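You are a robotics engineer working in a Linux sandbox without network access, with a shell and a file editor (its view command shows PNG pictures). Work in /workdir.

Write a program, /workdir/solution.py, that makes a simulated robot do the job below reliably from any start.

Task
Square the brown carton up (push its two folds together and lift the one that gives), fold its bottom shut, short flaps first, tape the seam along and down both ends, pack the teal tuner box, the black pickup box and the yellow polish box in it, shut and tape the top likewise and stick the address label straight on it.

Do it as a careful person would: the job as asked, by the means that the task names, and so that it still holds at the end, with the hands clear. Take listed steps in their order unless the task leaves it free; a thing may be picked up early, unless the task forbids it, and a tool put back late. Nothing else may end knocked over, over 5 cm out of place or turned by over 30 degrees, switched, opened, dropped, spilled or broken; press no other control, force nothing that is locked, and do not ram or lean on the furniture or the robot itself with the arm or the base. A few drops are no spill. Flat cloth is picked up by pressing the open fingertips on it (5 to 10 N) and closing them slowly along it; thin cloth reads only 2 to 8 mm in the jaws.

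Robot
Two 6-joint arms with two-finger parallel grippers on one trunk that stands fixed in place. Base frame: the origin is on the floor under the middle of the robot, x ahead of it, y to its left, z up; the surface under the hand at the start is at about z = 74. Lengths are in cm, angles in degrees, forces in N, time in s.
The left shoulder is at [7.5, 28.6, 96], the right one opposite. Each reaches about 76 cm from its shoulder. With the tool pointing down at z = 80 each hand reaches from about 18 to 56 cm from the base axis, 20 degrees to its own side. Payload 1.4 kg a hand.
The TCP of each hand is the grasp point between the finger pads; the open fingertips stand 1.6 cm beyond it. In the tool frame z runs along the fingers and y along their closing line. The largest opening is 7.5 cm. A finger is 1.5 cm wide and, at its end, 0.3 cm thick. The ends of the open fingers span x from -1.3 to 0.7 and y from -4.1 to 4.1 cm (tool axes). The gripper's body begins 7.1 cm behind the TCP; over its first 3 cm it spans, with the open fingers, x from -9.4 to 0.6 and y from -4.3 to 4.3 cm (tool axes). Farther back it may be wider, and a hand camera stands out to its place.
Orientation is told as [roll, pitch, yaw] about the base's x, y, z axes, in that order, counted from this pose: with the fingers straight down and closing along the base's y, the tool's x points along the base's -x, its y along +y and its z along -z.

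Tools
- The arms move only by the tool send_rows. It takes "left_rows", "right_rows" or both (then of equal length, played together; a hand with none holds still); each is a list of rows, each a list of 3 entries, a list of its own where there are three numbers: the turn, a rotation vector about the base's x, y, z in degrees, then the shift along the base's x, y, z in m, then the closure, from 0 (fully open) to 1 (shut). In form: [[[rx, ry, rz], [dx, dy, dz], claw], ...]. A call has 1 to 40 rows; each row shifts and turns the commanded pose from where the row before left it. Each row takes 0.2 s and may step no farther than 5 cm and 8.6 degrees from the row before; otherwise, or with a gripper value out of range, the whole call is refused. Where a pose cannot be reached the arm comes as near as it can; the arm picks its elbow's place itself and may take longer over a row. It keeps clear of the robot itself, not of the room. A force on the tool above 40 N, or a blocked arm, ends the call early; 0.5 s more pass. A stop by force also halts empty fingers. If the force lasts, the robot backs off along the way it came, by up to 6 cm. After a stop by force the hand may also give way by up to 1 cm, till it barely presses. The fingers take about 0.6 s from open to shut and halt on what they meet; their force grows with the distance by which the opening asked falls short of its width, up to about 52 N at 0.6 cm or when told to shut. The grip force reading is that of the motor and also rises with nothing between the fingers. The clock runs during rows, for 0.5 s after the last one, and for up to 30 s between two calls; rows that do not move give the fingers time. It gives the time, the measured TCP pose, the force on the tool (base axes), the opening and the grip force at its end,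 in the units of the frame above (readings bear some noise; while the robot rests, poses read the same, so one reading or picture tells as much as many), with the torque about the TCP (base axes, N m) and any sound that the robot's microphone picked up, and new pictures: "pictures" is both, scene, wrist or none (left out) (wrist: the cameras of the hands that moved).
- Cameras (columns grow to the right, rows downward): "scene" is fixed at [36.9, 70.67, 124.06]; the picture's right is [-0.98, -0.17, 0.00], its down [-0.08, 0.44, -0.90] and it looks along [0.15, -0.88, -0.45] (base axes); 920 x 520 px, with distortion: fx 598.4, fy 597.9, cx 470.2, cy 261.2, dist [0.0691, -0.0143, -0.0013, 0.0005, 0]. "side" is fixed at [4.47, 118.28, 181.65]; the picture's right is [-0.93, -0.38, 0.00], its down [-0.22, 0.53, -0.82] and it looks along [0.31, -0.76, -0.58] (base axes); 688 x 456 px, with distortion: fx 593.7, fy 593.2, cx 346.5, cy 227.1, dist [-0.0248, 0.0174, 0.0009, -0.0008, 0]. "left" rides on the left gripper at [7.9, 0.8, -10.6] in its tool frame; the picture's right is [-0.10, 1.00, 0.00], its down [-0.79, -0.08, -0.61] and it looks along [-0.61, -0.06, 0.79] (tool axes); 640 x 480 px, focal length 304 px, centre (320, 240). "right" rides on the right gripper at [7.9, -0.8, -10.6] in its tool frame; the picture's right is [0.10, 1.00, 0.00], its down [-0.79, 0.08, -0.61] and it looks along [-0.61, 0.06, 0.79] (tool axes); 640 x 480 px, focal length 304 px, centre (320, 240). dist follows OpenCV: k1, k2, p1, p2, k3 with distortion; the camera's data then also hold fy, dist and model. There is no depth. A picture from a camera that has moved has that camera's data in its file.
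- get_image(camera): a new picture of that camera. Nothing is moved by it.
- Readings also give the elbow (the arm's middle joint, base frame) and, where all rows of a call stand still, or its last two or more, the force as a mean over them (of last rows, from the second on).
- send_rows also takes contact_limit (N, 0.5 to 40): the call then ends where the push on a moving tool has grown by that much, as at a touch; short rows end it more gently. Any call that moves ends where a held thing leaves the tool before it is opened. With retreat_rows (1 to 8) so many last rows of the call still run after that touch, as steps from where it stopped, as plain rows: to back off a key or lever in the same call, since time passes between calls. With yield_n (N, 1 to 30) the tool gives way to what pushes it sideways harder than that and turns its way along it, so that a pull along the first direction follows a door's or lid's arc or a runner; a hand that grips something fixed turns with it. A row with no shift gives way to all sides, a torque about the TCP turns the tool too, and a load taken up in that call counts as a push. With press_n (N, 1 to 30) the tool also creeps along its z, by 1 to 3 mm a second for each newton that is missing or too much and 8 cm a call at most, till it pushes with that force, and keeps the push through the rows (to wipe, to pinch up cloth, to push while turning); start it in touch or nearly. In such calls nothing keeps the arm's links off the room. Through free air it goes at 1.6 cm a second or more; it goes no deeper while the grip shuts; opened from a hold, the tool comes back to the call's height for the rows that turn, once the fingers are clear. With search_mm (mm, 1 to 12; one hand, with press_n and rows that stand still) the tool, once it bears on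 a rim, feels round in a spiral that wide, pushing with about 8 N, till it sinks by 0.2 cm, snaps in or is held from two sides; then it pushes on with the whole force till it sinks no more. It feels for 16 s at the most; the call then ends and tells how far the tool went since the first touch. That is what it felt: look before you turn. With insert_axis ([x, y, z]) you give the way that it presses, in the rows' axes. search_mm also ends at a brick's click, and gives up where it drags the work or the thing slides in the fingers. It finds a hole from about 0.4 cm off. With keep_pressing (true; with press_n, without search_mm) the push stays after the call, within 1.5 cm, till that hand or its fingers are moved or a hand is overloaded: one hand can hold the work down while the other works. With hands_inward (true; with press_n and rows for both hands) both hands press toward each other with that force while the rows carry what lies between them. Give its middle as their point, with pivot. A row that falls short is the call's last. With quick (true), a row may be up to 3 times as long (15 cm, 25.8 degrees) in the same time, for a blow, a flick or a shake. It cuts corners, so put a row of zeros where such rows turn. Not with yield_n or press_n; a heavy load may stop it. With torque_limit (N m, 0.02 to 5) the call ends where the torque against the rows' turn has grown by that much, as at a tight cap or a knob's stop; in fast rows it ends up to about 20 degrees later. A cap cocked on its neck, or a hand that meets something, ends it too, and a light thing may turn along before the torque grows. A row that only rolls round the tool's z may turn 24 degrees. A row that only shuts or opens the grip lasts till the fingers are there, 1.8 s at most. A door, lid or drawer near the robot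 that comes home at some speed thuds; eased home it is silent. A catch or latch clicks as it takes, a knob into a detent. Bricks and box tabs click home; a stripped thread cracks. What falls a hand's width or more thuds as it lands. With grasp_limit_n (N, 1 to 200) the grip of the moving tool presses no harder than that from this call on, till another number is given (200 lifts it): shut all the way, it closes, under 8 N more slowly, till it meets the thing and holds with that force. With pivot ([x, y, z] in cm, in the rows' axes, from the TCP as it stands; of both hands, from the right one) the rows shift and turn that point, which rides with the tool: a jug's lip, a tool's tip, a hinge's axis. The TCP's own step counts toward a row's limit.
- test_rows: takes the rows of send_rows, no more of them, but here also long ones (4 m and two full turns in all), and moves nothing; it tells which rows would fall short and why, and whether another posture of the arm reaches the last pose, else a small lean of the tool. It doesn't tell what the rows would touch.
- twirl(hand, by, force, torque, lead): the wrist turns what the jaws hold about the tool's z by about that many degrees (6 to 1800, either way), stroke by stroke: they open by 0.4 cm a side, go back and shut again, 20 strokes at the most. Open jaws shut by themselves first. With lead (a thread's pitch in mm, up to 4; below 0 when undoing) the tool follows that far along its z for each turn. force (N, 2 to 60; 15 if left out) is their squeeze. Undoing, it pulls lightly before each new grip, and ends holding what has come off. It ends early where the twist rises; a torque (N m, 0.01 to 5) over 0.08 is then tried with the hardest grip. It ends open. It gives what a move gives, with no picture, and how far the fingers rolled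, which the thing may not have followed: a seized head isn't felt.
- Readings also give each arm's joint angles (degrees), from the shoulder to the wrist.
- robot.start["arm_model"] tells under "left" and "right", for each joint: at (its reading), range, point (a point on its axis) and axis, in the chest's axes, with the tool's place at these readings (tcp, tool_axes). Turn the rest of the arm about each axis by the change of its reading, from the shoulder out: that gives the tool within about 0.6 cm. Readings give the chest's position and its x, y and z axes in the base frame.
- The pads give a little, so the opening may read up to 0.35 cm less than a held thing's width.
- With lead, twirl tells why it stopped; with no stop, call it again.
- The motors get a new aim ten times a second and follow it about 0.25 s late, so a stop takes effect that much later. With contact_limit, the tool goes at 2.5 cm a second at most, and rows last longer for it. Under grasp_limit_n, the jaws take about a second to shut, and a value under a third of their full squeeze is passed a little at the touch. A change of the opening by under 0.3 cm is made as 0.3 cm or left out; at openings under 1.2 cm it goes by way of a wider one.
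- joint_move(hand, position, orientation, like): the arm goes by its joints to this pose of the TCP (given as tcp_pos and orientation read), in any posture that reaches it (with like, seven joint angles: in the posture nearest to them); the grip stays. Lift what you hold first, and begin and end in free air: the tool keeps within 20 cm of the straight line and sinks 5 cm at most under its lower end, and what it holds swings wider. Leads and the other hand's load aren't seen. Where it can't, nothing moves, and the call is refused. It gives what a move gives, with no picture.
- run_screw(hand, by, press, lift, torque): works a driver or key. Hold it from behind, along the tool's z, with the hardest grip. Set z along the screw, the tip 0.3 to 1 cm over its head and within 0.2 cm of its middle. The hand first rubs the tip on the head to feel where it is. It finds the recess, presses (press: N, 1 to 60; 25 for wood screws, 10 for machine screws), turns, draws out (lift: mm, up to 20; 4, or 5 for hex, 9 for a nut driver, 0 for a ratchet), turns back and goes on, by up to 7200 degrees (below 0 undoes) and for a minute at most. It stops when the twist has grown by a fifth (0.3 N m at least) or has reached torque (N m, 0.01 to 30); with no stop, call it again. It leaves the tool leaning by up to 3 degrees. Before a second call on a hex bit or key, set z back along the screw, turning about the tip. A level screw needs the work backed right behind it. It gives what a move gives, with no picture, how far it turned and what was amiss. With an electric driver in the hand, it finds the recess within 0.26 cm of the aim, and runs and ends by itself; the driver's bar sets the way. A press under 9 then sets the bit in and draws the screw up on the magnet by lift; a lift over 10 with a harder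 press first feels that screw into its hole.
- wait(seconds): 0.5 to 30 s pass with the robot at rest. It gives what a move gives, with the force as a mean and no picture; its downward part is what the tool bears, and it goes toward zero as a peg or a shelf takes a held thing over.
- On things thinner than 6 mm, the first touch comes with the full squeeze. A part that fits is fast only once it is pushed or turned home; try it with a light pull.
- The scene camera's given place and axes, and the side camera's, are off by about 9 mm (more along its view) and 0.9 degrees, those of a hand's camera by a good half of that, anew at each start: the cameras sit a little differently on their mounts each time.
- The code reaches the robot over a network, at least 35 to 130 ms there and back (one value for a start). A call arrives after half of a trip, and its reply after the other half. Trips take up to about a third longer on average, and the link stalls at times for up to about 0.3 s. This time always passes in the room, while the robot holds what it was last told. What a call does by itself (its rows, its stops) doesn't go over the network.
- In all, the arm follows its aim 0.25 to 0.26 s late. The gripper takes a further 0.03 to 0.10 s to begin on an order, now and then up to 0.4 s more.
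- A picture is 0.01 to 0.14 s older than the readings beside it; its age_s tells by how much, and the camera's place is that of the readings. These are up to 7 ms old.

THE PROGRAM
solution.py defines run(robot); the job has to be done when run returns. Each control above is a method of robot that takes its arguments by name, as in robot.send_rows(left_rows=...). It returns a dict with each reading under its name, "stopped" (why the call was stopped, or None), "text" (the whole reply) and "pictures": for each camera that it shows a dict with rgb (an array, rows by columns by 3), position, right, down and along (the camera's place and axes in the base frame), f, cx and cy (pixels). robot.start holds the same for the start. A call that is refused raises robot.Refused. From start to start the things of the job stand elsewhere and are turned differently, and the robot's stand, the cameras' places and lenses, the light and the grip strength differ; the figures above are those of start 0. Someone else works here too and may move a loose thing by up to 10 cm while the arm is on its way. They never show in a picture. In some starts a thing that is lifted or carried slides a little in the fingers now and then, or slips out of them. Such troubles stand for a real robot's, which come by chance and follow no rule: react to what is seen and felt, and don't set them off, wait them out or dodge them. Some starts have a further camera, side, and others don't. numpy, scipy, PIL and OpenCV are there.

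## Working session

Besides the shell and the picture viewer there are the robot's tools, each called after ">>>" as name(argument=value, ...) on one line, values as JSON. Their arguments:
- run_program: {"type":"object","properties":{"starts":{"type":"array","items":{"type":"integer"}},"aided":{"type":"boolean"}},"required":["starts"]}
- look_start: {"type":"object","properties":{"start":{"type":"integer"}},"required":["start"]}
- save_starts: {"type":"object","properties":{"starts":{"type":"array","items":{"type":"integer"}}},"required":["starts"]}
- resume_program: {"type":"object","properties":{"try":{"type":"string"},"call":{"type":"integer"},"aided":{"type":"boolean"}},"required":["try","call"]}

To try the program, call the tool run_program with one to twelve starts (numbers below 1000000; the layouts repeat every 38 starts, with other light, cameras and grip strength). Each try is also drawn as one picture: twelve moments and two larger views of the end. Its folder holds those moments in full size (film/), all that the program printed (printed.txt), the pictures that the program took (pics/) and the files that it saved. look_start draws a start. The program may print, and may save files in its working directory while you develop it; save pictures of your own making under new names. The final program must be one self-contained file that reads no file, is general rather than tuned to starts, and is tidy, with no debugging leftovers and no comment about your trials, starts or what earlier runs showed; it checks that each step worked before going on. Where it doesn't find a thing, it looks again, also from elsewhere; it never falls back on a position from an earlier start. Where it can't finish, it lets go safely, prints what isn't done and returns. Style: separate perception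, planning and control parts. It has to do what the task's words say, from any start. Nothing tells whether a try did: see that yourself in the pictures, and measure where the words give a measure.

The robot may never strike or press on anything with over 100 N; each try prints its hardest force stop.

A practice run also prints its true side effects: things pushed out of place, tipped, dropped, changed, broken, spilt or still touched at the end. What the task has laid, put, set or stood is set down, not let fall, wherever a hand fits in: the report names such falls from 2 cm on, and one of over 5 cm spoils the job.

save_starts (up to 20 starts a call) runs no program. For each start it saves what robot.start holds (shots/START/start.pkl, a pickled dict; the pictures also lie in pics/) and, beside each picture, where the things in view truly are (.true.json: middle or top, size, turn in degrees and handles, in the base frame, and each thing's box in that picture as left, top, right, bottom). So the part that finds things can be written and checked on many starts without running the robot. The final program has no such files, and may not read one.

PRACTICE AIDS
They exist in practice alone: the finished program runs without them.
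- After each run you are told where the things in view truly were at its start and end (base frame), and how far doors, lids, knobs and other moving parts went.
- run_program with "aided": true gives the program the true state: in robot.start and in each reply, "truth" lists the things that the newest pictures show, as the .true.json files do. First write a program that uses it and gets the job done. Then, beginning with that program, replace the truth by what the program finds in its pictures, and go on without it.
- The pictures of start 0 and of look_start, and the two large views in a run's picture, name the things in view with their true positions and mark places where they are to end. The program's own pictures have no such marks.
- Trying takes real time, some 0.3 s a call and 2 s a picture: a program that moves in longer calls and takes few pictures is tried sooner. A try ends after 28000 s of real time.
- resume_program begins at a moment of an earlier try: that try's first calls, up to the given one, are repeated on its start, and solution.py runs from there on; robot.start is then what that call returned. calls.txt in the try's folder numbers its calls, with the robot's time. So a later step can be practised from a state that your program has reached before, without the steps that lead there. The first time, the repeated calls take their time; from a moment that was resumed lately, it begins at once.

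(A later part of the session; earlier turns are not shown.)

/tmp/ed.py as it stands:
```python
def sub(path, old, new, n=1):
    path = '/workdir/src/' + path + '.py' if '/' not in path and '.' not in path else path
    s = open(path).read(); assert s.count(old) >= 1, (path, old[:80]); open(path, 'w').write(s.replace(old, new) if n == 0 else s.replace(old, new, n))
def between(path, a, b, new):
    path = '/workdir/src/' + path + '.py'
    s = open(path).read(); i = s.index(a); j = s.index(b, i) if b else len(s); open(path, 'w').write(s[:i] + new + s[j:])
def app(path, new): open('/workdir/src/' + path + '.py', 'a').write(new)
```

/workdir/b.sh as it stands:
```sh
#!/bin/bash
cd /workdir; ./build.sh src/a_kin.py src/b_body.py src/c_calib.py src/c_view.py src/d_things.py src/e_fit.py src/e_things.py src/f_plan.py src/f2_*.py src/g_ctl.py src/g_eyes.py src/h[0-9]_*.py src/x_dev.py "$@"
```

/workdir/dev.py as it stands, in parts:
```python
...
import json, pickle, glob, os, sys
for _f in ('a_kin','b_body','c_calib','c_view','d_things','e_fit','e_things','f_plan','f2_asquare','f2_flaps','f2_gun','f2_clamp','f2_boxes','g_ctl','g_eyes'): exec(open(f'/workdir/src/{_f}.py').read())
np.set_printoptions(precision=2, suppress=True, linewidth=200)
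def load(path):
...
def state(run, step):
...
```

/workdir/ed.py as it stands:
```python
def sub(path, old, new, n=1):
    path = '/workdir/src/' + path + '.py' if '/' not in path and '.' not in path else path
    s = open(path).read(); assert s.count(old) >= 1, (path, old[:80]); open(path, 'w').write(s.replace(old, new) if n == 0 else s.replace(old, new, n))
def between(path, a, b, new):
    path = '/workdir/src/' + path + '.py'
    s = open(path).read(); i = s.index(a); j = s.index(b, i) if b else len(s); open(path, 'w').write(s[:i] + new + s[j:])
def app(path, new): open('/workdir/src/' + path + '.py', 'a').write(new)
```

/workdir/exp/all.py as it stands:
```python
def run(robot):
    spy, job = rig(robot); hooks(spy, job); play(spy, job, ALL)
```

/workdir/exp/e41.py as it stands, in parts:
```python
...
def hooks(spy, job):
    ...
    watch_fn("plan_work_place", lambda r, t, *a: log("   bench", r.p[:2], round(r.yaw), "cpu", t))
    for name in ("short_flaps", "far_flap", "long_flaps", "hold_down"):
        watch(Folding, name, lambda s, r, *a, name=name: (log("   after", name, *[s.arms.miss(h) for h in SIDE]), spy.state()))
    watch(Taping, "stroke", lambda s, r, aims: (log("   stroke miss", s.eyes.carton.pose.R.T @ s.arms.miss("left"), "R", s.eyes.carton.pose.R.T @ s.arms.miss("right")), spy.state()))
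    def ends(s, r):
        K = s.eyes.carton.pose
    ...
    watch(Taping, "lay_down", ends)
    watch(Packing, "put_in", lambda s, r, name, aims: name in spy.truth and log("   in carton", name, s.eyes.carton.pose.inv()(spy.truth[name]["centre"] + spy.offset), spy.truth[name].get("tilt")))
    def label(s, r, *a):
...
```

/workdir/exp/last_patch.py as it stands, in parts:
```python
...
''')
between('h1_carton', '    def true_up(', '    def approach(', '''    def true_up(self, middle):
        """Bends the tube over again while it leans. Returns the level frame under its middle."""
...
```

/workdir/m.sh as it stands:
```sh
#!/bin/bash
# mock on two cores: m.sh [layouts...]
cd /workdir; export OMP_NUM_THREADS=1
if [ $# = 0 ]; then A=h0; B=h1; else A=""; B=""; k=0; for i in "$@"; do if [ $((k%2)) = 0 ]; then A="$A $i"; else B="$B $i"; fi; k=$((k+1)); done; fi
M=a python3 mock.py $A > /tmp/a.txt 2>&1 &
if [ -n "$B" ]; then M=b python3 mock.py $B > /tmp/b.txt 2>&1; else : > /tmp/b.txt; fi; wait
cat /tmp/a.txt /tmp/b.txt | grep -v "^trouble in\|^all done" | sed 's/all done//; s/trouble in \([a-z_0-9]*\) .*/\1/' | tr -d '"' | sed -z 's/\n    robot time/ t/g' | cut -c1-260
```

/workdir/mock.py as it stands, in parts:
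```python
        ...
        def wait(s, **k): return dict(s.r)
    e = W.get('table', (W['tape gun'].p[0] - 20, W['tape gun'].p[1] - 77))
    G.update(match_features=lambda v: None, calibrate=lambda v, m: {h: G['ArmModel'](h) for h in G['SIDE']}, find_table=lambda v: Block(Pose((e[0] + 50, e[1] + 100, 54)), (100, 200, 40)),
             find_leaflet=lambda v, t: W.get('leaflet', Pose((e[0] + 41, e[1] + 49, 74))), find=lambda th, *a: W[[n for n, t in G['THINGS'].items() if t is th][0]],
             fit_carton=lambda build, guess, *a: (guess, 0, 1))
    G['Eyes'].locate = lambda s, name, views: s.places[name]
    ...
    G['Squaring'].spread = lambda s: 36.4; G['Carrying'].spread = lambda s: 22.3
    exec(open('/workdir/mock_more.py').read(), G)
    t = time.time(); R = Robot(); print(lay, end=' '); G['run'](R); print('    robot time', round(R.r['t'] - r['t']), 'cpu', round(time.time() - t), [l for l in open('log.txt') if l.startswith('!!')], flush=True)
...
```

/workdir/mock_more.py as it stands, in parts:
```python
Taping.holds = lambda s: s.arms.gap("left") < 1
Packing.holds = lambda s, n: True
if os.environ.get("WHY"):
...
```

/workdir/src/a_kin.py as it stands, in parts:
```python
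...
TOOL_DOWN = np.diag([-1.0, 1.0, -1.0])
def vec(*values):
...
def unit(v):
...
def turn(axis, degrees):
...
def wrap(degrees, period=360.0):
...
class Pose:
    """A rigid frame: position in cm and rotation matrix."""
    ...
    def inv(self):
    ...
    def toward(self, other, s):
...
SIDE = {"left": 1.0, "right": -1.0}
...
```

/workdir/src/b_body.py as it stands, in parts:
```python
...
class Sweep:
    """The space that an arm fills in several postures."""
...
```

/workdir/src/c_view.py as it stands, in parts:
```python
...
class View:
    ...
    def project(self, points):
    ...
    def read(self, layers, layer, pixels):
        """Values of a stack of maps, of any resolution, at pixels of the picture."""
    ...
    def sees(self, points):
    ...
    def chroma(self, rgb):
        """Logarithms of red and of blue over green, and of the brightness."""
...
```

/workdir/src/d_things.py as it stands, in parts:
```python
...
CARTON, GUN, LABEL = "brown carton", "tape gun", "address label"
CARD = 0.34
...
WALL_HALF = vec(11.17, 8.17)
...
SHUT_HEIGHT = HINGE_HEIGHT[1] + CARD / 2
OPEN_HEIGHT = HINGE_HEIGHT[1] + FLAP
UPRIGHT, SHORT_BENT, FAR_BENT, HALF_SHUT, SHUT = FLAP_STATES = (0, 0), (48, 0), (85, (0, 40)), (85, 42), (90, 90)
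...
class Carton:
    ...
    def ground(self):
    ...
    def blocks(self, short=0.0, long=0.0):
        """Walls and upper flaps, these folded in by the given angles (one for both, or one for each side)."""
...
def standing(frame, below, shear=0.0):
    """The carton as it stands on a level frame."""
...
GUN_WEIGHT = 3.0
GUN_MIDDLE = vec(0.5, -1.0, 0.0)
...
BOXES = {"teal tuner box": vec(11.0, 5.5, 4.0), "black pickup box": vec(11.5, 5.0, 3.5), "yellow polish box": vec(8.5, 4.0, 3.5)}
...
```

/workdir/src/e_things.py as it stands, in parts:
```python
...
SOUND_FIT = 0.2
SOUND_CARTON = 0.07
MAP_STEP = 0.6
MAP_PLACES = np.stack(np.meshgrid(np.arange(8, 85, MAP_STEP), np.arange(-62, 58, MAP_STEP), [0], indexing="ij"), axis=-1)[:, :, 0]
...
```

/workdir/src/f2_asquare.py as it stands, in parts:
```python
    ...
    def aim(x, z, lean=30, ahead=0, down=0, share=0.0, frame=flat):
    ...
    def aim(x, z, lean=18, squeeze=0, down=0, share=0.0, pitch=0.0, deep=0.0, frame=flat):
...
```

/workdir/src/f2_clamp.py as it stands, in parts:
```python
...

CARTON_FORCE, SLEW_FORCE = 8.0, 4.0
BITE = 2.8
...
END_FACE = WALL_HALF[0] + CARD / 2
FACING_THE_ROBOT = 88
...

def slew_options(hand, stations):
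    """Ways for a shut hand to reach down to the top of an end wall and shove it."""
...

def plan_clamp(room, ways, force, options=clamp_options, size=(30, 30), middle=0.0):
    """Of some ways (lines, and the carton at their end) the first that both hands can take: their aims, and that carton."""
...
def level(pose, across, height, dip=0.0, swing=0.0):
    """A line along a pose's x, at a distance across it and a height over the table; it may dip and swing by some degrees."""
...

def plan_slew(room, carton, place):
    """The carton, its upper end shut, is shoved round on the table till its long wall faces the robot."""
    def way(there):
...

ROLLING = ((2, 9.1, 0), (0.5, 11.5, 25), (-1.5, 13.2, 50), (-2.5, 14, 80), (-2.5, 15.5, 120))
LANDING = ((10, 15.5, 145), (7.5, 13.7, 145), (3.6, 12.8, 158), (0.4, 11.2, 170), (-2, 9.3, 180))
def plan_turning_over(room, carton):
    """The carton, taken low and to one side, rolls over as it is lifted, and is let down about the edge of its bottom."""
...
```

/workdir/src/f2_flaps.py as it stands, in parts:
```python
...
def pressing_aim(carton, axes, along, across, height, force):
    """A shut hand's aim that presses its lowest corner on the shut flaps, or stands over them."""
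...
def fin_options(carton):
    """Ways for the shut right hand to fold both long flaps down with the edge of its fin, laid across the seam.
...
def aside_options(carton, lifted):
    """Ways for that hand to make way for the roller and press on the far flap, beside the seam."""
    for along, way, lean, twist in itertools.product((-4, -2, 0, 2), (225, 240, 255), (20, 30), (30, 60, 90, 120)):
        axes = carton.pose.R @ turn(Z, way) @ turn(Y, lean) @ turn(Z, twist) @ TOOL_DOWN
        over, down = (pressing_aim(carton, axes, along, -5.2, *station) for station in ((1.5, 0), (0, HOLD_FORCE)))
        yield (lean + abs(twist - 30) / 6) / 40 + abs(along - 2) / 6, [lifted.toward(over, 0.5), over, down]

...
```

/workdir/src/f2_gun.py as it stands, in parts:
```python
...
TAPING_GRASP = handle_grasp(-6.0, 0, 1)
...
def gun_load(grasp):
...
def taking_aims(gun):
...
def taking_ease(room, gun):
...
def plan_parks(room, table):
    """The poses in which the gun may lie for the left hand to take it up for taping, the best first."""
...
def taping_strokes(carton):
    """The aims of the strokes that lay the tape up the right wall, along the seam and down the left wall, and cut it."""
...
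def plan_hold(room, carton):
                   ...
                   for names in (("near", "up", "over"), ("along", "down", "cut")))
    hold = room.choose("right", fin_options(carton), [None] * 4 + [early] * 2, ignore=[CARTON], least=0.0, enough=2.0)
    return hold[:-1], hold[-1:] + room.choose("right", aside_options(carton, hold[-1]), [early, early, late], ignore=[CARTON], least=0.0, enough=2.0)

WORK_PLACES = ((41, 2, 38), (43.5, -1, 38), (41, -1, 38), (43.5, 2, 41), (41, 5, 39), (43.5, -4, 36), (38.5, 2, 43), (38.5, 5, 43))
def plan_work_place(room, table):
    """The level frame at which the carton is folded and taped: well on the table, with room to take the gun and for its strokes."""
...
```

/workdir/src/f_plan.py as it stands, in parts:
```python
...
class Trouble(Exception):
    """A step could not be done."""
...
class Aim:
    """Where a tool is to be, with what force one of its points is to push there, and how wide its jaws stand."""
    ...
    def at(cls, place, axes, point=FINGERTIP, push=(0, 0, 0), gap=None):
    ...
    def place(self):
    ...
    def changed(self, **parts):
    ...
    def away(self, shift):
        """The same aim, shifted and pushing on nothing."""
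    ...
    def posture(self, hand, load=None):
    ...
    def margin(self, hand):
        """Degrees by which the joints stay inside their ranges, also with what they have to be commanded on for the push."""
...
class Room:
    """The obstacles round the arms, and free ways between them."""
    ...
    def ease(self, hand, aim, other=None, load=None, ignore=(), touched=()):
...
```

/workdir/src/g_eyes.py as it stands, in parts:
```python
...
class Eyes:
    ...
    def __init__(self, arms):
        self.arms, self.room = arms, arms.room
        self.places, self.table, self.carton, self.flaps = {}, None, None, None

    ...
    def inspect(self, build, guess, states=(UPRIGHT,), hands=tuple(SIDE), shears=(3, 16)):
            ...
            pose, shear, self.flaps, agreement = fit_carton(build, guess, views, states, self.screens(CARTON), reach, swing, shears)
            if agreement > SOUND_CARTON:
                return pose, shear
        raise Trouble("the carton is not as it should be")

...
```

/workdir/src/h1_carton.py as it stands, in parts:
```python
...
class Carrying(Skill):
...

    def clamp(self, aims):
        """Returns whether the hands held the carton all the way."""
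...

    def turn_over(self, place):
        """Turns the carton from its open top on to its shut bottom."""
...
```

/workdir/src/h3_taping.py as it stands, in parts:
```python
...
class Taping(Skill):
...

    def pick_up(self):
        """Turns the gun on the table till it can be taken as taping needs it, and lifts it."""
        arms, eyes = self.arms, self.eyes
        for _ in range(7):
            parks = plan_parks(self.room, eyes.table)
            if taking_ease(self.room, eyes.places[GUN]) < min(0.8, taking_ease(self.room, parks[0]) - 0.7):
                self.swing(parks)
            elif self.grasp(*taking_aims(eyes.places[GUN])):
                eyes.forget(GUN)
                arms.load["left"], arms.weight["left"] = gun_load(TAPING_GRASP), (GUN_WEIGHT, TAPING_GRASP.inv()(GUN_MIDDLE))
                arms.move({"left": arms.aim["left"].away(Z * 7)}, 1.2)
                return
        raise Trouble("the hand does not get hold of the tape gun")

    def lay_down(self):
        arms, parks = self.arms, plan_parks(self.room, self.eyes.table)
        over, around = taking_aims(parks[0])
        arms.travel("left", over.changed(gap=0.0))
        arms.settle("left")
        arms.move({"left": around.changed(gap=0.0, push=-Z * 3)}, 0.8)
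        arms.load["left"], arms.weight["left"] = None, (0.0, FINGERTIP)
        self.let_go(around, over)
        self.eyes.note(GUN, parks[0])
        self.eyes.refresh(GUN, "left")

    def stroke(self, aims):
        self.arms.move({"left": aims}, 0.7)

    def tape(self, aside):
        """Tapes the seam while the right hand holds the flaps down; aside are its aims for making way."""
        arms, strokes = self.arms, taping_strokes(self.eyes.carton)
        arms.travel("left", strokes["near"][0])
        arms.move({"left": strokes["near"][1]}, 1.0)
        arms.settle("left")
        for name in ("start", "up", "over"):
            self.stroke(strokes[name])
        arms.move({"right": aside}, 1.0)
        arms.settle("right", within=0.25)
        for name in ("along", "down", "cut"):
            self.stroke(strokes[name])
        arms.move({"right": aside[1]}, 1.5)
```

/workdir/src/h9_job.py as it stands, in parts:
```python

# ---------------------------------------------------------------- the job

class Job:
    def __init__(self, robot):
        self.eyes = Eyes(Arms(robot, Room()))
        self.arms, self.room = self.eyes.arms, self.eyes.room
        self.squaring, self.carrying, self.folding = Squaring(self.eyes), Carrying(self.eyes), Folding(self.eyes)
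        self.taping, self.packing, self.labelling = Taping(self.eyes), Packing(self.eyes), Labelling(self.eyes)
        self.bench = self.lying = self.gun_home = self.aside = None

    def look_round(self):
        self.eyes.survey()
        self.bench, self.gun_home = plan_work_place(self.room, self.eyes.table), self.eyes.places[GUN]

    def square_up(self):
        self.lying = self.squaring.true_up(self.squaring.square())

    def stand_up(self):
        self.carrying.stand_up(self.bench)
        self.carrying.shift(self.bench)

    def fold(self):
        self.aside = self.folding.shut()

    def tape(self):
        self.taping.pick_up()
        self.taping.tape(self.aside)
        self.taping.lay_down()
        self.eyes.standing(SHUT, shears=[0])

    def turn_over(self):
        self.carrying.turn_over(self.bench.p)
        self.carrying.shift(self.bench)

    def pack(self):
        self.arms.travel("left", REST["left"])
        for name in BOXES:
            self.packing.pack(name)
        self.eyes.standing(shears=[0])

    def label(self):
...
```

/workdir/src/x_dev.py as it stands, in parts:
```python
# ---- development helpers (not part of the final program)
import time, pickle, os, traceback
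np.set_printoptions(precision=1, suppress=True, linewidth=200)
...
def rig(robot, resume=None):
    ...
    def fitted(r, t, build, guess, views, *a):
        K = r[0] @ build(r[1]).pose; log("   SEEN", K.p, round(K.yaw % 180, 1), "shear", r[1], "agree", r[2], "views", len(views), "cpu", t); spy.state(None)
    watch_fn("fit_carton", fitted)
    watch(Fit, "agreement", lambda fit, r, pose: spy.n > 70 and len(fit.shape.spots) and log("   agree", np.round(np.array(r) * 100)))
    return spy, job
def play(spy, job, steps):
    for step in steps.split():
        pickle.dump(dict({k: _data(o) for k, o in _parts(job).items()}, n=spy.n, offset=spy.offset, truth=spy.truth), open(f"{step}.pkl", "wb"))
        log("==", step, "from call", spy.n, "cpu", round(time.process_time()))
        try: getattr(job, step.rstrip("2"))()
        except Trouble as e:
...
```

```bash
cd /workdir && cat > /tmp/p.py <<'EOF'
from ed import *
app('e_things', '''

def tape_places(carton):
    """Frames along the track of the tape, y across it and z out of the card: up one end, along the seam and down the other."""
    top = [carton.pose @ Pose((along, 0, SHUT_HEIGHT)) for along in np.linspace(-10.1, 10.1, 9)]
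    ends = [[carton.pose @ Pose((side * (WALL_HALF[0] + CARD / 2), 0, height), turn(Y, 90 * side)) for height in (1.1, 2.7, 4.2)]
            for side in (-1, 1)]
    return ends[0] + top + ends[1][::-1]


def tape_contrast(place, views):
    """By how much less blue the track is than the card beside it, in the view that shows it best."""
    track, card = (place(np.array([(along, side * off, 0) for along in (-0.4, 0.4) for off in offs for side in (1, -1)]))
                   for offs in ((0.9, 1.4), (4.0, 5.0)))
    contrasts = [0.0]
    for view in views:
        if unit(view.pose.p - place.p) @ place.R[:, 2] > 0.25 and view.sees(np.vstack([track, card])).all():
            blue = view.chroma(cv2.blur(view.rgb, (3, 3)))[1][None]
            contrasts.append(float(np.median(view.read(blue, 0, view.project(card))) - np.median(view.read(blue, 0, view.project(track)))))
    return max(contrasts)
''')
sub('g_eyes', '''            if agreement > SOUND_CARTON:
                return''', '''            if agreement > SOUND_CARTON:
                self.views = views
                return''')
sub('g_eyes', 'self.places, self.table, self.carton, self.flaps = {}, None, None, None', 'self.places, self.table, self.carton, self.flaps, self.views = {}, None, None, None, []')
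app('g_eyes', '''
    def tape(self):
        """For each place on the tape's track, whether there is tape on it."""
        carton = self.standing(SHUT, HALF_SHUT)
        views = self.views + [self.look_at(hand, carton.pose(9 * SIDE[hand], 0, 3), 26, carton.pose.yaw + swing, 45)
                              for hand, swing in (("right", 20), ("left", -130))]
        return np.array([tape_contrast(place, views) > TAPE_CONTRAST for place in tape_places(carton)])
''')
sub('e_things', 'SOUND_CARTON = 0.07', 'SOUND_CARTON = 0.07\nTAPE_CONTRAST = 0.2')
between('h3_taping', '    def pick_up', None, '''    def pick_up(self):
        """Turns the gun on the table till it can be taken as taping needs it, and lifts it."""
        arms, eyes = self.arms, self.eyes
        for _ in range(9):
            parks = plan_parks(self.room, eyes.table)
            try:
                if taking_ease(self.room, eyes.places[GUN]) < min(0.8, taking_ease(self.room, parks[0]) - 0.7):
                    self.swing(parks)
                elif self.grasp(*taking_aims(eyes.places[GUN])):
                    arms.load["left"], arms.weight["left"] = gun_load(TAPING_GRASP), (GUN_WEIGHT, TAPING_GRASP.inv()(GUN_MIDDLE))
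                    arms.move({"left": arms.aim["left"].away(Z * 7)}, 1.2)
                    if self.holds():
                        return self.room.blocks.pop(GUN)
                    self.find_again()
            except Halted:
                self.find_again()
        raise Trouble("the hand does not get hold of the tape gun")

    def find_again(self):
        self.arms.come_off("left")
        self.eyes.refresh(GUN, "left")

    def lay_down(self):
        arms, parks = self.arms, plan_parks(self.room, self.eyes.table)
        over, around = taking_aims(parks[0])
        arms.travel("left", over.changed(gap=0.0))
        arms.settle("left")
        arms.move({"left": around.changed(gap=0.0, push=-Z * 3)}, 0.8)
        arms.unload("left")
        self.let_go(around, over)
        self.eyes.note(GUN, parks[0])
        self.eyes.refresh(GUN, "left")

    def stroke(self, aims):
        self.arms.move({"left": aims}, 0.7)

    def tape(self, aside):
        """Tapes the seam while the right hand holds the flaps down; aside are its aims for making way."""
        arms, strokes = self.arms, taping_strokes(self.eyes.carton)
        arms.travel("left", strokes["near"][0])
        arms.move({"left": strokes["near"][1]}, 1.0)
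        arms.settle("left")
        for name in ("start", "up", "over"):
            self.stroke(strokes[name])
        arms.move({"right": aside}, 1.0)
        for name in ("along", "down", "cut"):
            self.stroke(strokes[name])
        arms.move({"right": aside[-2]}, 1.5)
''')
sub('f2_clamp', 'CARTON_FORCE, SLEW_FORCE = 8.0, 4.0', 'CARTON_FORCE, SLEW_FORCE = 12.0, 0.7\nSLEW_LEVER = 5.5')
between('f2_clamp', 'def slew_options', 'def plan_clamp', '''def slew_options(lever, hand, stations):
    """Ways for a shut hand to reach down to the top of an end wall and shove it, to one side of its middle."""
    inward = -SIDE[hand] * X
    for lean, side, twist in itertools.product((25, 38), range(-45, 46, 15), range(0, 360, 30)):
        axes = turn(X, side) @ turn(Y, SIDE[hand] * lean) @ turn(Z, twist) @ TOOL_DOWN
        corner = vec(-0.3 + np.sign(inward @ axes[:, 0]), 0.25 * np.sign(inward @ axes[:, 1]), 1.6)
        yield abs(side) / 100, [Aim.at(line(SIDE[hand] * vec(END_FACE + out, lever, 0)), line.R @ axes, corner, line.R @ inward * force, 0.0)
                                for line, out, force, _ in stations]


''')
between('f2_clamp', 'def plan_slew', 'ROLLING =', '''def plan_slew(room, carton, heading):
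    """The carton, its upper end shut, is shoved round on the table to a heading."""
    there = standing(Pose(carton.ground.p, turn(Z, heading)), carton.below)
    lines = [level(carton.pose.toward(there.pose, share), 0, carton.below + SHUT_HEIGHT - 2.2) for share in np.linspace(0, 1, 5)]
    options = functools.partial(slew_options, SLEW_LEVER * np.sign(wrap(heading - carton.pose.yaw)))
    return plan_clamp(room, [(lines, there)], SLEW_FORCE, options, (2 * WALL_HALF[1], 20), -7.8)


''')
between('h1_carton', '    def clamp(self, aims):', '    def stand_up', '''    def clamp(self, aims, firm):
        """Takes both hands through their aims at the end walls. Returns whether they held the carton all the way."""
        arms = self.arms

        def go(part, pace):
            arms.move({hand: aims[hand][part] for hand in SIDE}, pace)

        for hand in SIDE:
            arms.travel(hand, aims[hand][0])
        go(1, 1.2)
        arms.settle(*SIDE)
        go(slice(2, 4), 0.4)
        held = not firm or max(np.linalg.norm(arms.miss(hand)) for hand in SIDE) < 1.8
        for k in range(4, len(aims["left"]) - 2, 2):
            if held:
                go(slice(k, min(k + 2, len(aims["left"]) - 2)), 1.0)
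                held = not firm or self.spread() > 2 * END_FACE - 1.6
        arms.move({hand: [aim.away(-unit(aim.push) * out) for out in (0, 2.5)] for hand, aim in arms.aim.items()}, 0.7)
        return held

''')
between('h1_carton', '    def turn_over(self, place):', None, '''    def slew(self, heading):
        """Turns the carton, its upper end shut, where it stands."""
        for _ in range(3):
            if abs(wrap(self.eyes.carton.pose.yaw - heading)) < 8:
                return
            aims, carton = plan_slew(self.room, self.eyes.carton, heading)
            self.clamp(aims, firm=False)
            self.eyes.expect(carton)
            self.eyes.standing(SHUT)

    def turn_over(self):
        """Turns the carton from its open top on to its shut bottom."""
        self.slew(FACING_THE_ROBOT)
        aims, carton = plan_turning_over(self.room, self.eyes.carton)
        if not self.clamp(aims, firm=True):
            raise Trouble("the hands do not keep hold of it")
        self.eyes.expect(carton)
        self.eyes.standing(UPRIGHT)
''')
open('/workdir/src/h9_job.py', 'w').write('''

# ---------------------------------------------------------------- the job

class Job:
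    def __init__(self, robot):
        self.eyes = Eyes(Arms(robot, Room()))
        self.arms, self.room = self.eyes.arms, self.eyes.room
        self.squaring, self.carrying, self.folding = Squaring(self.eyes), Carrying(self.eyes), Folding(self.eyes)
        self.taping, self.packing, self.labelling = Taping(self.eyes), Packing(self.eyes), Labelling(self.eyes)
        self.bench = self.lying = self.gun_home = None

    def do(self, step, tries=3):
        """Does a step; after a mishap the hands let go, and it is begun again from what is seen then."""
        for attempt in range(tries):
            try:
                return step(again=attempt > 0)
            except Trouble:
                self.let_go()
                if attempt == tries - 1:
                    raise

    def let_go(self):
        """Sets down what the hands hold and takes them clear."""
        arms = self.arms
        with contextlib.suppress(Trouble):
            if arms.load["left"] is not None and self.taping.holds():
                arms.relax("left")
                self.taping.lay_down()
        for hand in SIDE:
            with contextlib.suppress(Trouble):
                arms.come_off(hand)
        for hand in SIDE:
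            with contextlib.suppress(Trouble):
                arms.travel(hand, REST[hand])

    def look_round(self, again):
        self.eyes.survey()
        self.bench, self.gun_home = plan_work_place(self.room, self.eyes.table), self.eyes.places[GUN]

    def square_up(self, again):
        self.lying = self.squaring.true_up(self.squaring.square())

    def stand_up(self, again):
        self.carrying.stand_up(self.bench)
        self.carrying.shift(self.bench)

    def fold(self, again):
        if again:
            self.eyes.standing(*FLAP_STATES)
        self.folding.fold()

    def tape(self, again):
        if again:
            self.eyes.standing(HALF_SHUT, SHUT)
            if GUN not in self.room.blocks:
                self.eyes.note(GUN, self.eyes.seek(GUN))
        aside = self.folding.hold_down()
        self.taping.pick_up()
        self.taping.tape(aside)
        self.taping.lay_down()
        if not self.eyes.tape().all():
            raise Trouble("the tape does not lie along the whole seam and down both ends")

    def turn_over(self, again):
        if again:
            self.eyes.standing(SHUT)
        self.carrying.turn_over()
        self.carrying.shift(self.bench)

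    def pack(self, again):
        self.arms.travel("left", REST["left"])
        for name in BOXES:
            self.packing.pack(name)
        self.eyes.standing(UPRIGHT)

    def label(self, again):
        self.arms.travel("left", REST["left"])
        style, spot = self.labelling.peel()
        self.labelling.lay(style, spot)
        self.labelling.press(spot)

    def tidy_up(self, again):
        self.taping.swing([self.gun_home])
        for hand in SIDE:
            self.arms.travel(hand, REST[hand])
''')
sub('x_dev', 'try: getattr(job, step.rstrip("2"))()', 'try: job.do(getattr(job, step.rstrip("2")), TRIES)')
sub('x_dev', 'def play(spy', 'TRIES = 3\ndef play(spy')
sub('x_dev', '''"shear", r[1], "agree", r[2], "views"''', '''"shear", r[1], r[2].astype(int).ravel(), "agree", r[3], "views"''')
sub('x_dev', '''    watch_fn("fit_carton", fitted)''', '''    watch_fn("fit_carton", fitted)
    def mishap(job):
        e = sys.exc_info()[1]; log("!  MISHAP", e, [f"{f.name}:{f.lineno}" for f in traceback.extract_tb(e.__traceback__)[1:]]); spy.state()
    watch(Job, "let_go", before=mishap)
    watch(Eyes, "tape", lambda eyes, r: log("   TAPE", np.array(CONTRASTS[-15:]).round(2).tolist()))
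    CONTRASTS = []; watch_fn("tape_contrast", lambda r, t, *a: CONTRASTS.append(r))''')
sub('x_dev', 'import time, pickle, os, traceback', 'import time, pickle, os, sys, traceback')
sub('mock.py', 'fit_carton=lambda build, guess, *a: (guess, 0, 1))', 'tape_contrast=lambda *a: 1, fit_carton=lambda build, guess, views, states, *a: (guess, SHEAR.pop() if SHEAR and len(a[-1]) == 2 else 0, np.array([np.broadcast_to(x, 2) for x in states[0]], float), 1))')
sub('mock.py', "    e = W.get('table'", "    SHEAR = [int(os.environ['SHEAR'])] if 'SHEAR' in os.environ else []\n    e = W.get('table'")
sub('mock_more.py', 'Packing.holds', '_gap = Arms.gap\nArms.gap = lambda s, h: max(_gap(s, h), 0.26)\nPacking.holds')
s = open('exp/e41.py').read()
i = s.index('    def ends('); j = s.index('    watch(Packing')
s = s[:i] + s[j:]
s = s.replace('("short_flaps", "far_flap", "long_flaps", "hold_down")', '("span", "far_flap", "near_flap", "hold_down")')
open('exp/e41.py', 'w').write(s)
EOF
python3 /tmp/p.py; ./b.sh exp/e41.py exp/all.py && SHEAR=12 WHY=1 ./m.sh 2 21 29 34 14 8
```

```text
2 
  no room right -0.5 plan_hold
     0 [45.  -2.1 94. ] {'other': -0.1}
     1 [46.7 -5.1 94. ] {'other': -0.6}

  no room right -0.5 plan_hold
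     0 [45.  -2.1 94. ] {'other': -0.1}
     1 [46.7 -5.1 94. ] {'other': -0.6}

  no room right -0.5 plan_hold
     0 [45.  -2.1 94. ] {'other': -0.1}
     1 [46.7 -5.1 94. ] {'other': -0.6} t 263 cpu 26 [!! TROUBLE the right hand has no room to work ['do:2527', 'tape:2568', 'g:2656', 'hold_down:2323', 'plan_hold:1706', 'choose:10', 'choose:1043']\n]
29 
  no room right -0.5 plan_hold
     0 [45.  -2.1 94. ] {'other': -0.1}
     1 [46.7 -5.1 94. ] {'other': -0.6}

  no room right -0.5 plan_hold
     0 [45.  -2.1 94. ] {'other': -0.1}
     1 [46.7 -5.1 94. ] {'other': -0.6}

  no room right -0.5 plan_hold
     0 [45.  -2.1 94. ] {'other': -0.1}
     1 [46.7 -5.1 94. ] {'other': -0.6} t 263 cpu 24 [!! TROUBLE the right hand has no room to work ['do:2527', 'tape:2568', 'g:2656', 'hold_down:2323', 'plan_hold:1706', 'choose:10', 'choose:1043']\n]
14 
  no room right -0.5 plan_hold
     0 [45.  -2.1 94. ] {'other': -0.1}
     1 [46.7 -5.1 94. ] {'other': -0.6}

  no room right -0.5 plan_hold
     0 [45.  -2.1 94. ] {'other': -0.1}
     1 [46.7 -5.1 94. ] {'other': -0.6}

  no room right -0.5 plan_hold
     0 [45.  -2.1 94. ] {'other': -0.1}
     1 [46.7 -5.1 94. ] {'other': -0.6} t 261 cpu 29 [!! TROUBLE the right hand has no room to work ['do:2527', 'tape:2568', 'g:2656', 'hold_down:2323', 'plan_hold:1706', 'choose:10', 'choose:1043']\n]
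21  t 714 cpu 65 []
34 
  no room right -1.1 plan_hold
     0 [41.6  5.4 94. ] {'other': -0.4}
     1 [43.5  2.6 94. ] {'other': -1.1}

  no room right -1.1 plan_hold
     0 [41.6  5.4 94. ] {'other': -0.4}
     1 [43.5  2.6 94. ] {'other': -1.1}

  no room right -1.1 plan_hold
     0 [41.6  5.4 94. ] {'other': -0.4}
     1 [43.5  2.6 94. ] {'other': -1.1} t 269 cpu 29 [!! TROUBLE the right hand has no room to work ['do:2527', 'tape:2568', 'g:2656', 'hold_down:2323', 'plan_hold:1706', 'choose:10', 'choose:1043']\n]
8 
  no room right -0.1 plan_hold
     0 [45.  -5.2 86. ] {'other': -0.3}

  no room right -0.1 plan_hold
     0 [45.  -5.2 86. ] {'other': -0.3}

  no room right -0.1 plan_hold
     0 [45.  -5.2 86. ] {'other': -0.3} t 554 cpu 45 [!! TROUBLE the right hand has no room to work ['do:2527', 'tape:2568', 'g:2656', 'hold_down:2323', 'plan_hold:1706', 'choose:10', 'choose:1043']\n]
```

```bash
cd /workdir && cat > /tmp/p.py <<'EOF'
from ed import *
sub('f2_gun', '''    hold = room.choose("right", fin_options(carton), [None] * 4 + [early] * 2, ignore=[CARTON], least=0.0, enough=2.0)
    return hold[:-1], hold[-1:] + room.choose("right", aside_options(carton, hold[-1]), [early, early, late], ignore=[CARTON], least=0.0, enough=2.0)''',
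'''    waiting, conditions = strokes["over"][-1].posture("left", gun_load(TAPING_GRASP)), dict(ignore=[CARTON], least=0.0, enough=2.0)
    hold = room.choose("right", fin_options(carton), [None] * 4 + [early, waiting], **conditions)
    return hold[:-1], hold[-1:] + room.choose("right", aside_options(carton, hold[-1]), [waiting, waiting, late], **conditions)''')
EOF
python3 /tmp/p.py; cat > /tmp/t.py <<'EOF'
exec(open('/workdir/dev.py').read())
room=Room()
for x,y,h in WORK_PLACES:
  for below in (OPEN_HEIGHT,SHUT_HEIGHT):
    K=standing(Pose((x,y,74),turn(Z,h)),below); st=taping_strokes(K)
    early, late = (Sweep([aim.posture("left", gun_load(TAPING_GRASP)) for name in names for aim in st[name]]) for names in (("near", "up", "over"), ("along", "down", "cut")))
    w=st["over"][-1].posture("left", gun_load(TAPING_GRASP))
    e,hold=room.rank("right", fin_options(K), [None]*4+[early,w],ignore=[CARTON],least=-3,enough=2)
    e2,a=room.rank("right", aside_options(K,hold[-1]), [w,w,late],ignore=[CARTON],least=-3,enough=2)
    f=lambda a:(K.pose.inv()(a.place)[:2].round(1), (a.pose.R.T@-Z).round(2))
    print(x,y,h,round(below),round(e,1),*f(hold[-1]),'|',round(e2,1),*f(a[-1]))
EOF
python3 /tmp/t.py
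```

```text
41 2 38 13 1.9 [3.  1.6] [-0.41 -0.24  0.88] | -0.2 [ 2.  -5.2] [-0.   -0.5   0.87]
41 2 38 5 2 [1.  1.6] [-0.47  0.    0.88] | 0.7 [ 2.  -5.2] [ 0.17 -0.3   0.94]
43.5 -1 38 13 0.8 [1.  1.6] [-0.47  0.    0.88] | 0.1 [ 0.  -5.2] [-0.   -0.5   0.87]
43.5 -1 38 5 1.1 [-1.   1.6] [-0.47  0.    0.88] | -0.1 [ 2.  -5.2] [-0.   -0.5   0.87]
41 -1 38 13 1.4 [1.  1.6] [-0.47  0.    0.88] | 0.6 [ 2.  -5.2] [ 0.17 -0.3   0.94]
41 -1 38 5 1.7 [1.  1.6] [-0.47  0.    0.88] | 1.2 [ 2.  -5.2] [-0.   -0.34  0.94]
43.5 2 41 13 0.7 [1.  1.6] [-0.47  0.    0.88] | -0.9 [-2.  -5.2] [-0.   -0.5   0.87]
43.5 2 41 5 1.4 [1.  1.6] [-0.47  0.    0.88] | 0.4 [ 2.  -5.2] [-0.   -0.5   0.87]
41 5 39 13 2 [3.  1.6] [-0.41 -0.24  0.88] | -1.3 [ 2.  -5.2] [ 0.25 -0.43  0.87]
41 5 39 5 2 [1.  1.6] [-0.47  0.    0.88] | 0.6 [ 2.  -5.2] [ 0.17 -0.3   0.94]
43.5 -4 36 13 0.8 [1.  1.6] [-0.47  0.    0.88] | 0.5 [ 2.  -5.2] [-0.   -0.5   0.87]
43.5 -4 36 5 1.1 [-1.   1.6] [-0.47  0.    0.88] | 0.2 [ 2.  -5.2] [-0.   -0.34  0.94]
38.5 2 43 13 1.4 [1.  1.6] [-0.47  0.    0.88] | 0.5 [ 2.  -5.2] [-0.   -0.5   0.87]
38.5 2 43 5 1.7 [1.  1.6] [-0.47  0.    0.88] | 1.2 [ 2.  -5.2] [-0.   -0.34  0.94]
38.5 5 43 13 1.8 [3.  1.6] [-0.41 -0.24  0.88] | -0.2 [ 2.  -5.2] [-0.   -0.5   0.87]
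38.5 5 43 5 2 [1.  1.6] [-0.47  0.    0.88] | 0.7 [ 2.  -5.2] [ 0.17 -0.3   0.94]
```

```bash
cd /workdir && cat > /tmp/t.py <<'EOF'
exec(open('/workdir/dev.py').read())
room=Room()
for x,y,h in WORK_PLACES[1:6:1]:
  for below in (OPEN_HEIGHT,):
    K=standing(Pose((x,y,74),turn(Z,h)),below); st=taping_strokes(K)
    early, late = (Sweep([aim.posture("left", gun_load(TAPING_GRASP)) for name in names for aim in st[name]]) for names in (("near", "up", "over"), ("along", "down", "cut")))
    w=st["over"][-1].posture("left", gun_load(TAPING_GRASP))
    res=[]
    for along, way, lean, twist in itertools.product((-4, -1, 2, 5), (225, 240, 255,270,285), (20, 30,40), (-30,0,30, 60, 90)):
        axes = K.pose.R @ turn(Z, way) @ turn(Y, lean) @ turn(Z, twist) @ TOOL_DOWN
        a=pressing_aim(K, axes, along, -5.5, 0, 15)
        e1=room.ease("right",a.away(Z*1.5),w,ignore=[CARTON]); 
        if e1<-1: continue
        e2=room.ease("right",a,late,ignore=[CARTON])
        res.append((round(min(e1,e2),1),along,way,lean,twist,round(e1,1),round(e2,1),round(a.margin("right")/5,1)))
    print(x,y,h,sorted(res,reverse=True)[:5])
EOF
python3 /tmp/t.py; sed -n '/class Posture/,$p' src/b_body.py
```

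```text
43.5 -1 38 [(2.1, -4, 255, 40, -30, 2.2, 2.1, 2.4), (2.0, -1, 240, 40, 90, 2.7, 2.0, 4.1), (1.8, -4, 240, 40, 90, 1.8, 3.4, 4.8), (1.5, 2, 240, 40, 90, 1.5, 1.9, 1.9), (1.5, -1, 255, 40, -30, 1.5, 1.5, 1.8)]
41 -1 38 [(2.1, -1, 240, 40, 90, 2.8, 2.1, 5.2), (2.1, -4, 255, 40, -30, 2.5, 2.1, 2.2), (2.0, 2, 240, 40, 90, 2.6, 2.0, 4.2), (1.9, -4, 240, 40, 90, 1.9, 3.4, 5.7), (1.6, 2, 255, 40, -30, 1.8, 1.6, 1.4)]
43.5 2 41 [(1.9, -1, 240, 40, 90, 2.3, 1.9, 2.7), (1.8, -4, 240, 40, 90, 1.8, 3.4, 4.3), (1.6, -4, 255, 40, -30, 1.6, 2.1, 2.0), (1.3, 2, 240, 40, 0, 3.5, 1.3, 3.6), (1.0, -1, 240, 40, 0, 3.5, 1.0, 4.0)]
41 5 39 [(2.1, -1, 240, 40, 90, 2.8, 2.1, 5.0), (1.9, 2, 240, 40, 90, 2.0, 1.9, 2.4), (1.9, -4, 255, 40, 60, 1.9, 2.7, 2.4), (1.9, -4, 240, 40, 90, 1.9, 3.5, 6.3), (1.6, -4, 255, 40, 90, 1.6, 2.4, 2.1)]
43.5 -4 36 [(2.1, -4, 255, 40, -30, 2.2, 2.1, 2.5), (2.0, -1, 240, 40, 90, 2.7, 2.0, 4.3), (1.9, 2, 240, 40, 90, 2.6, 1.9, 3.0), (1.8, -4, 240, 40, 90, 1.8, 3.4, 4.9), (1.5, -1, 255, 40, -30, 1.7, 1.5, 2.0)]
class Posture:
    """An arm at given joint angles: its outline, and balls that fill it."""

    def __init__(self, hand, q, gap, load=None):
        self.hand, self.q = hand, q
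        shoulder, elbow, wrist, centre, self.tool = arm_points(hand, q)
        forearm = Pose(elbow, turn(Z, -SIDE[hand] * q[0]) @ turn(Y, q[1] + q[2]))
        link = Pose(wrist, forearm.R @ turn(Y, q[3]))
        links = np.vstack([placed(FOREARM_BULK, forearm), placed(WRIST_BULK, link)])
        fingers = FINGER_OUTLINE[:, :3] + np.outer(FINGER_OUTLINE[:, 3], Y * gap)
        points = self.tool(np.vstack([fingers, HOUSING]))
        load = np.zeros((0, 4)) if load is None else load
        hand_balls, load = placed(HAND_BULK, self.tool), placed(load, self.tool)
        self.upper_arm = np.array([(*(shoulder + (elbow - shoulder) * t), 4.0) for t in np.linspace(-0.2, 0.9, 9)])
        self.outline = np.vstack([np.column_stack([points, np.zeros(len(points))]), links, load])
        self.front = np.vstack([np.column_stack([points[:len(fingers)], np.full(len(fingers), 0.1)]), hand_balls, load])
        self.bulk = np.vstack([self.front, links, self.upper_arm])


class Sweep:
    """The space that an arm fills in several postures."""

    def __init__(self, postures):
        self.bulk = np.vstack([posture.bulk for posture in postures])


def ball_gap(some, others):
    return float((cdist(some[:, :3], others[:, :3]) - some[:, None, 3] - others[None, :, 3]).min())
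```

```bash
cd /workdir && cat > /tmp/p.py <<'EOF'
from ed import *
sub('f2_flaps', 'itertools.product((-4, -2, 0, 2), (225, 240, 255), (20, 30), (30, 60, 90, 120))', 'itertools.product((2, -1, -4), (240, 255), (20, 30, 40), (-30, 0, 30, 60, 90))')
sub('f2_flaps', '(lean + abs(twist - 30) / 6) / 40 + abs(along - 2) / 6', '(lean + abs(twist - 30) / 6) / 60 + abs(along - 2) / 6')
EOF
python3 /tmp/p.py; cat > exp/e45.py <<'EOF'
def run(robot):
    lay = START[tuple(np.round(robot.start["right_tcp_pos"], 1))] if False else None
EOF
./b.sh exp/e41.py exp/all.py && SHEAR=12 WHY=1 ./m.sh 2 34 14 8
```

```text
2  t 678 cpu 42 []
14  t 679 cpu 59 []
34  t 690 cpu 50 []
8  t 674 cpu 52 []
```

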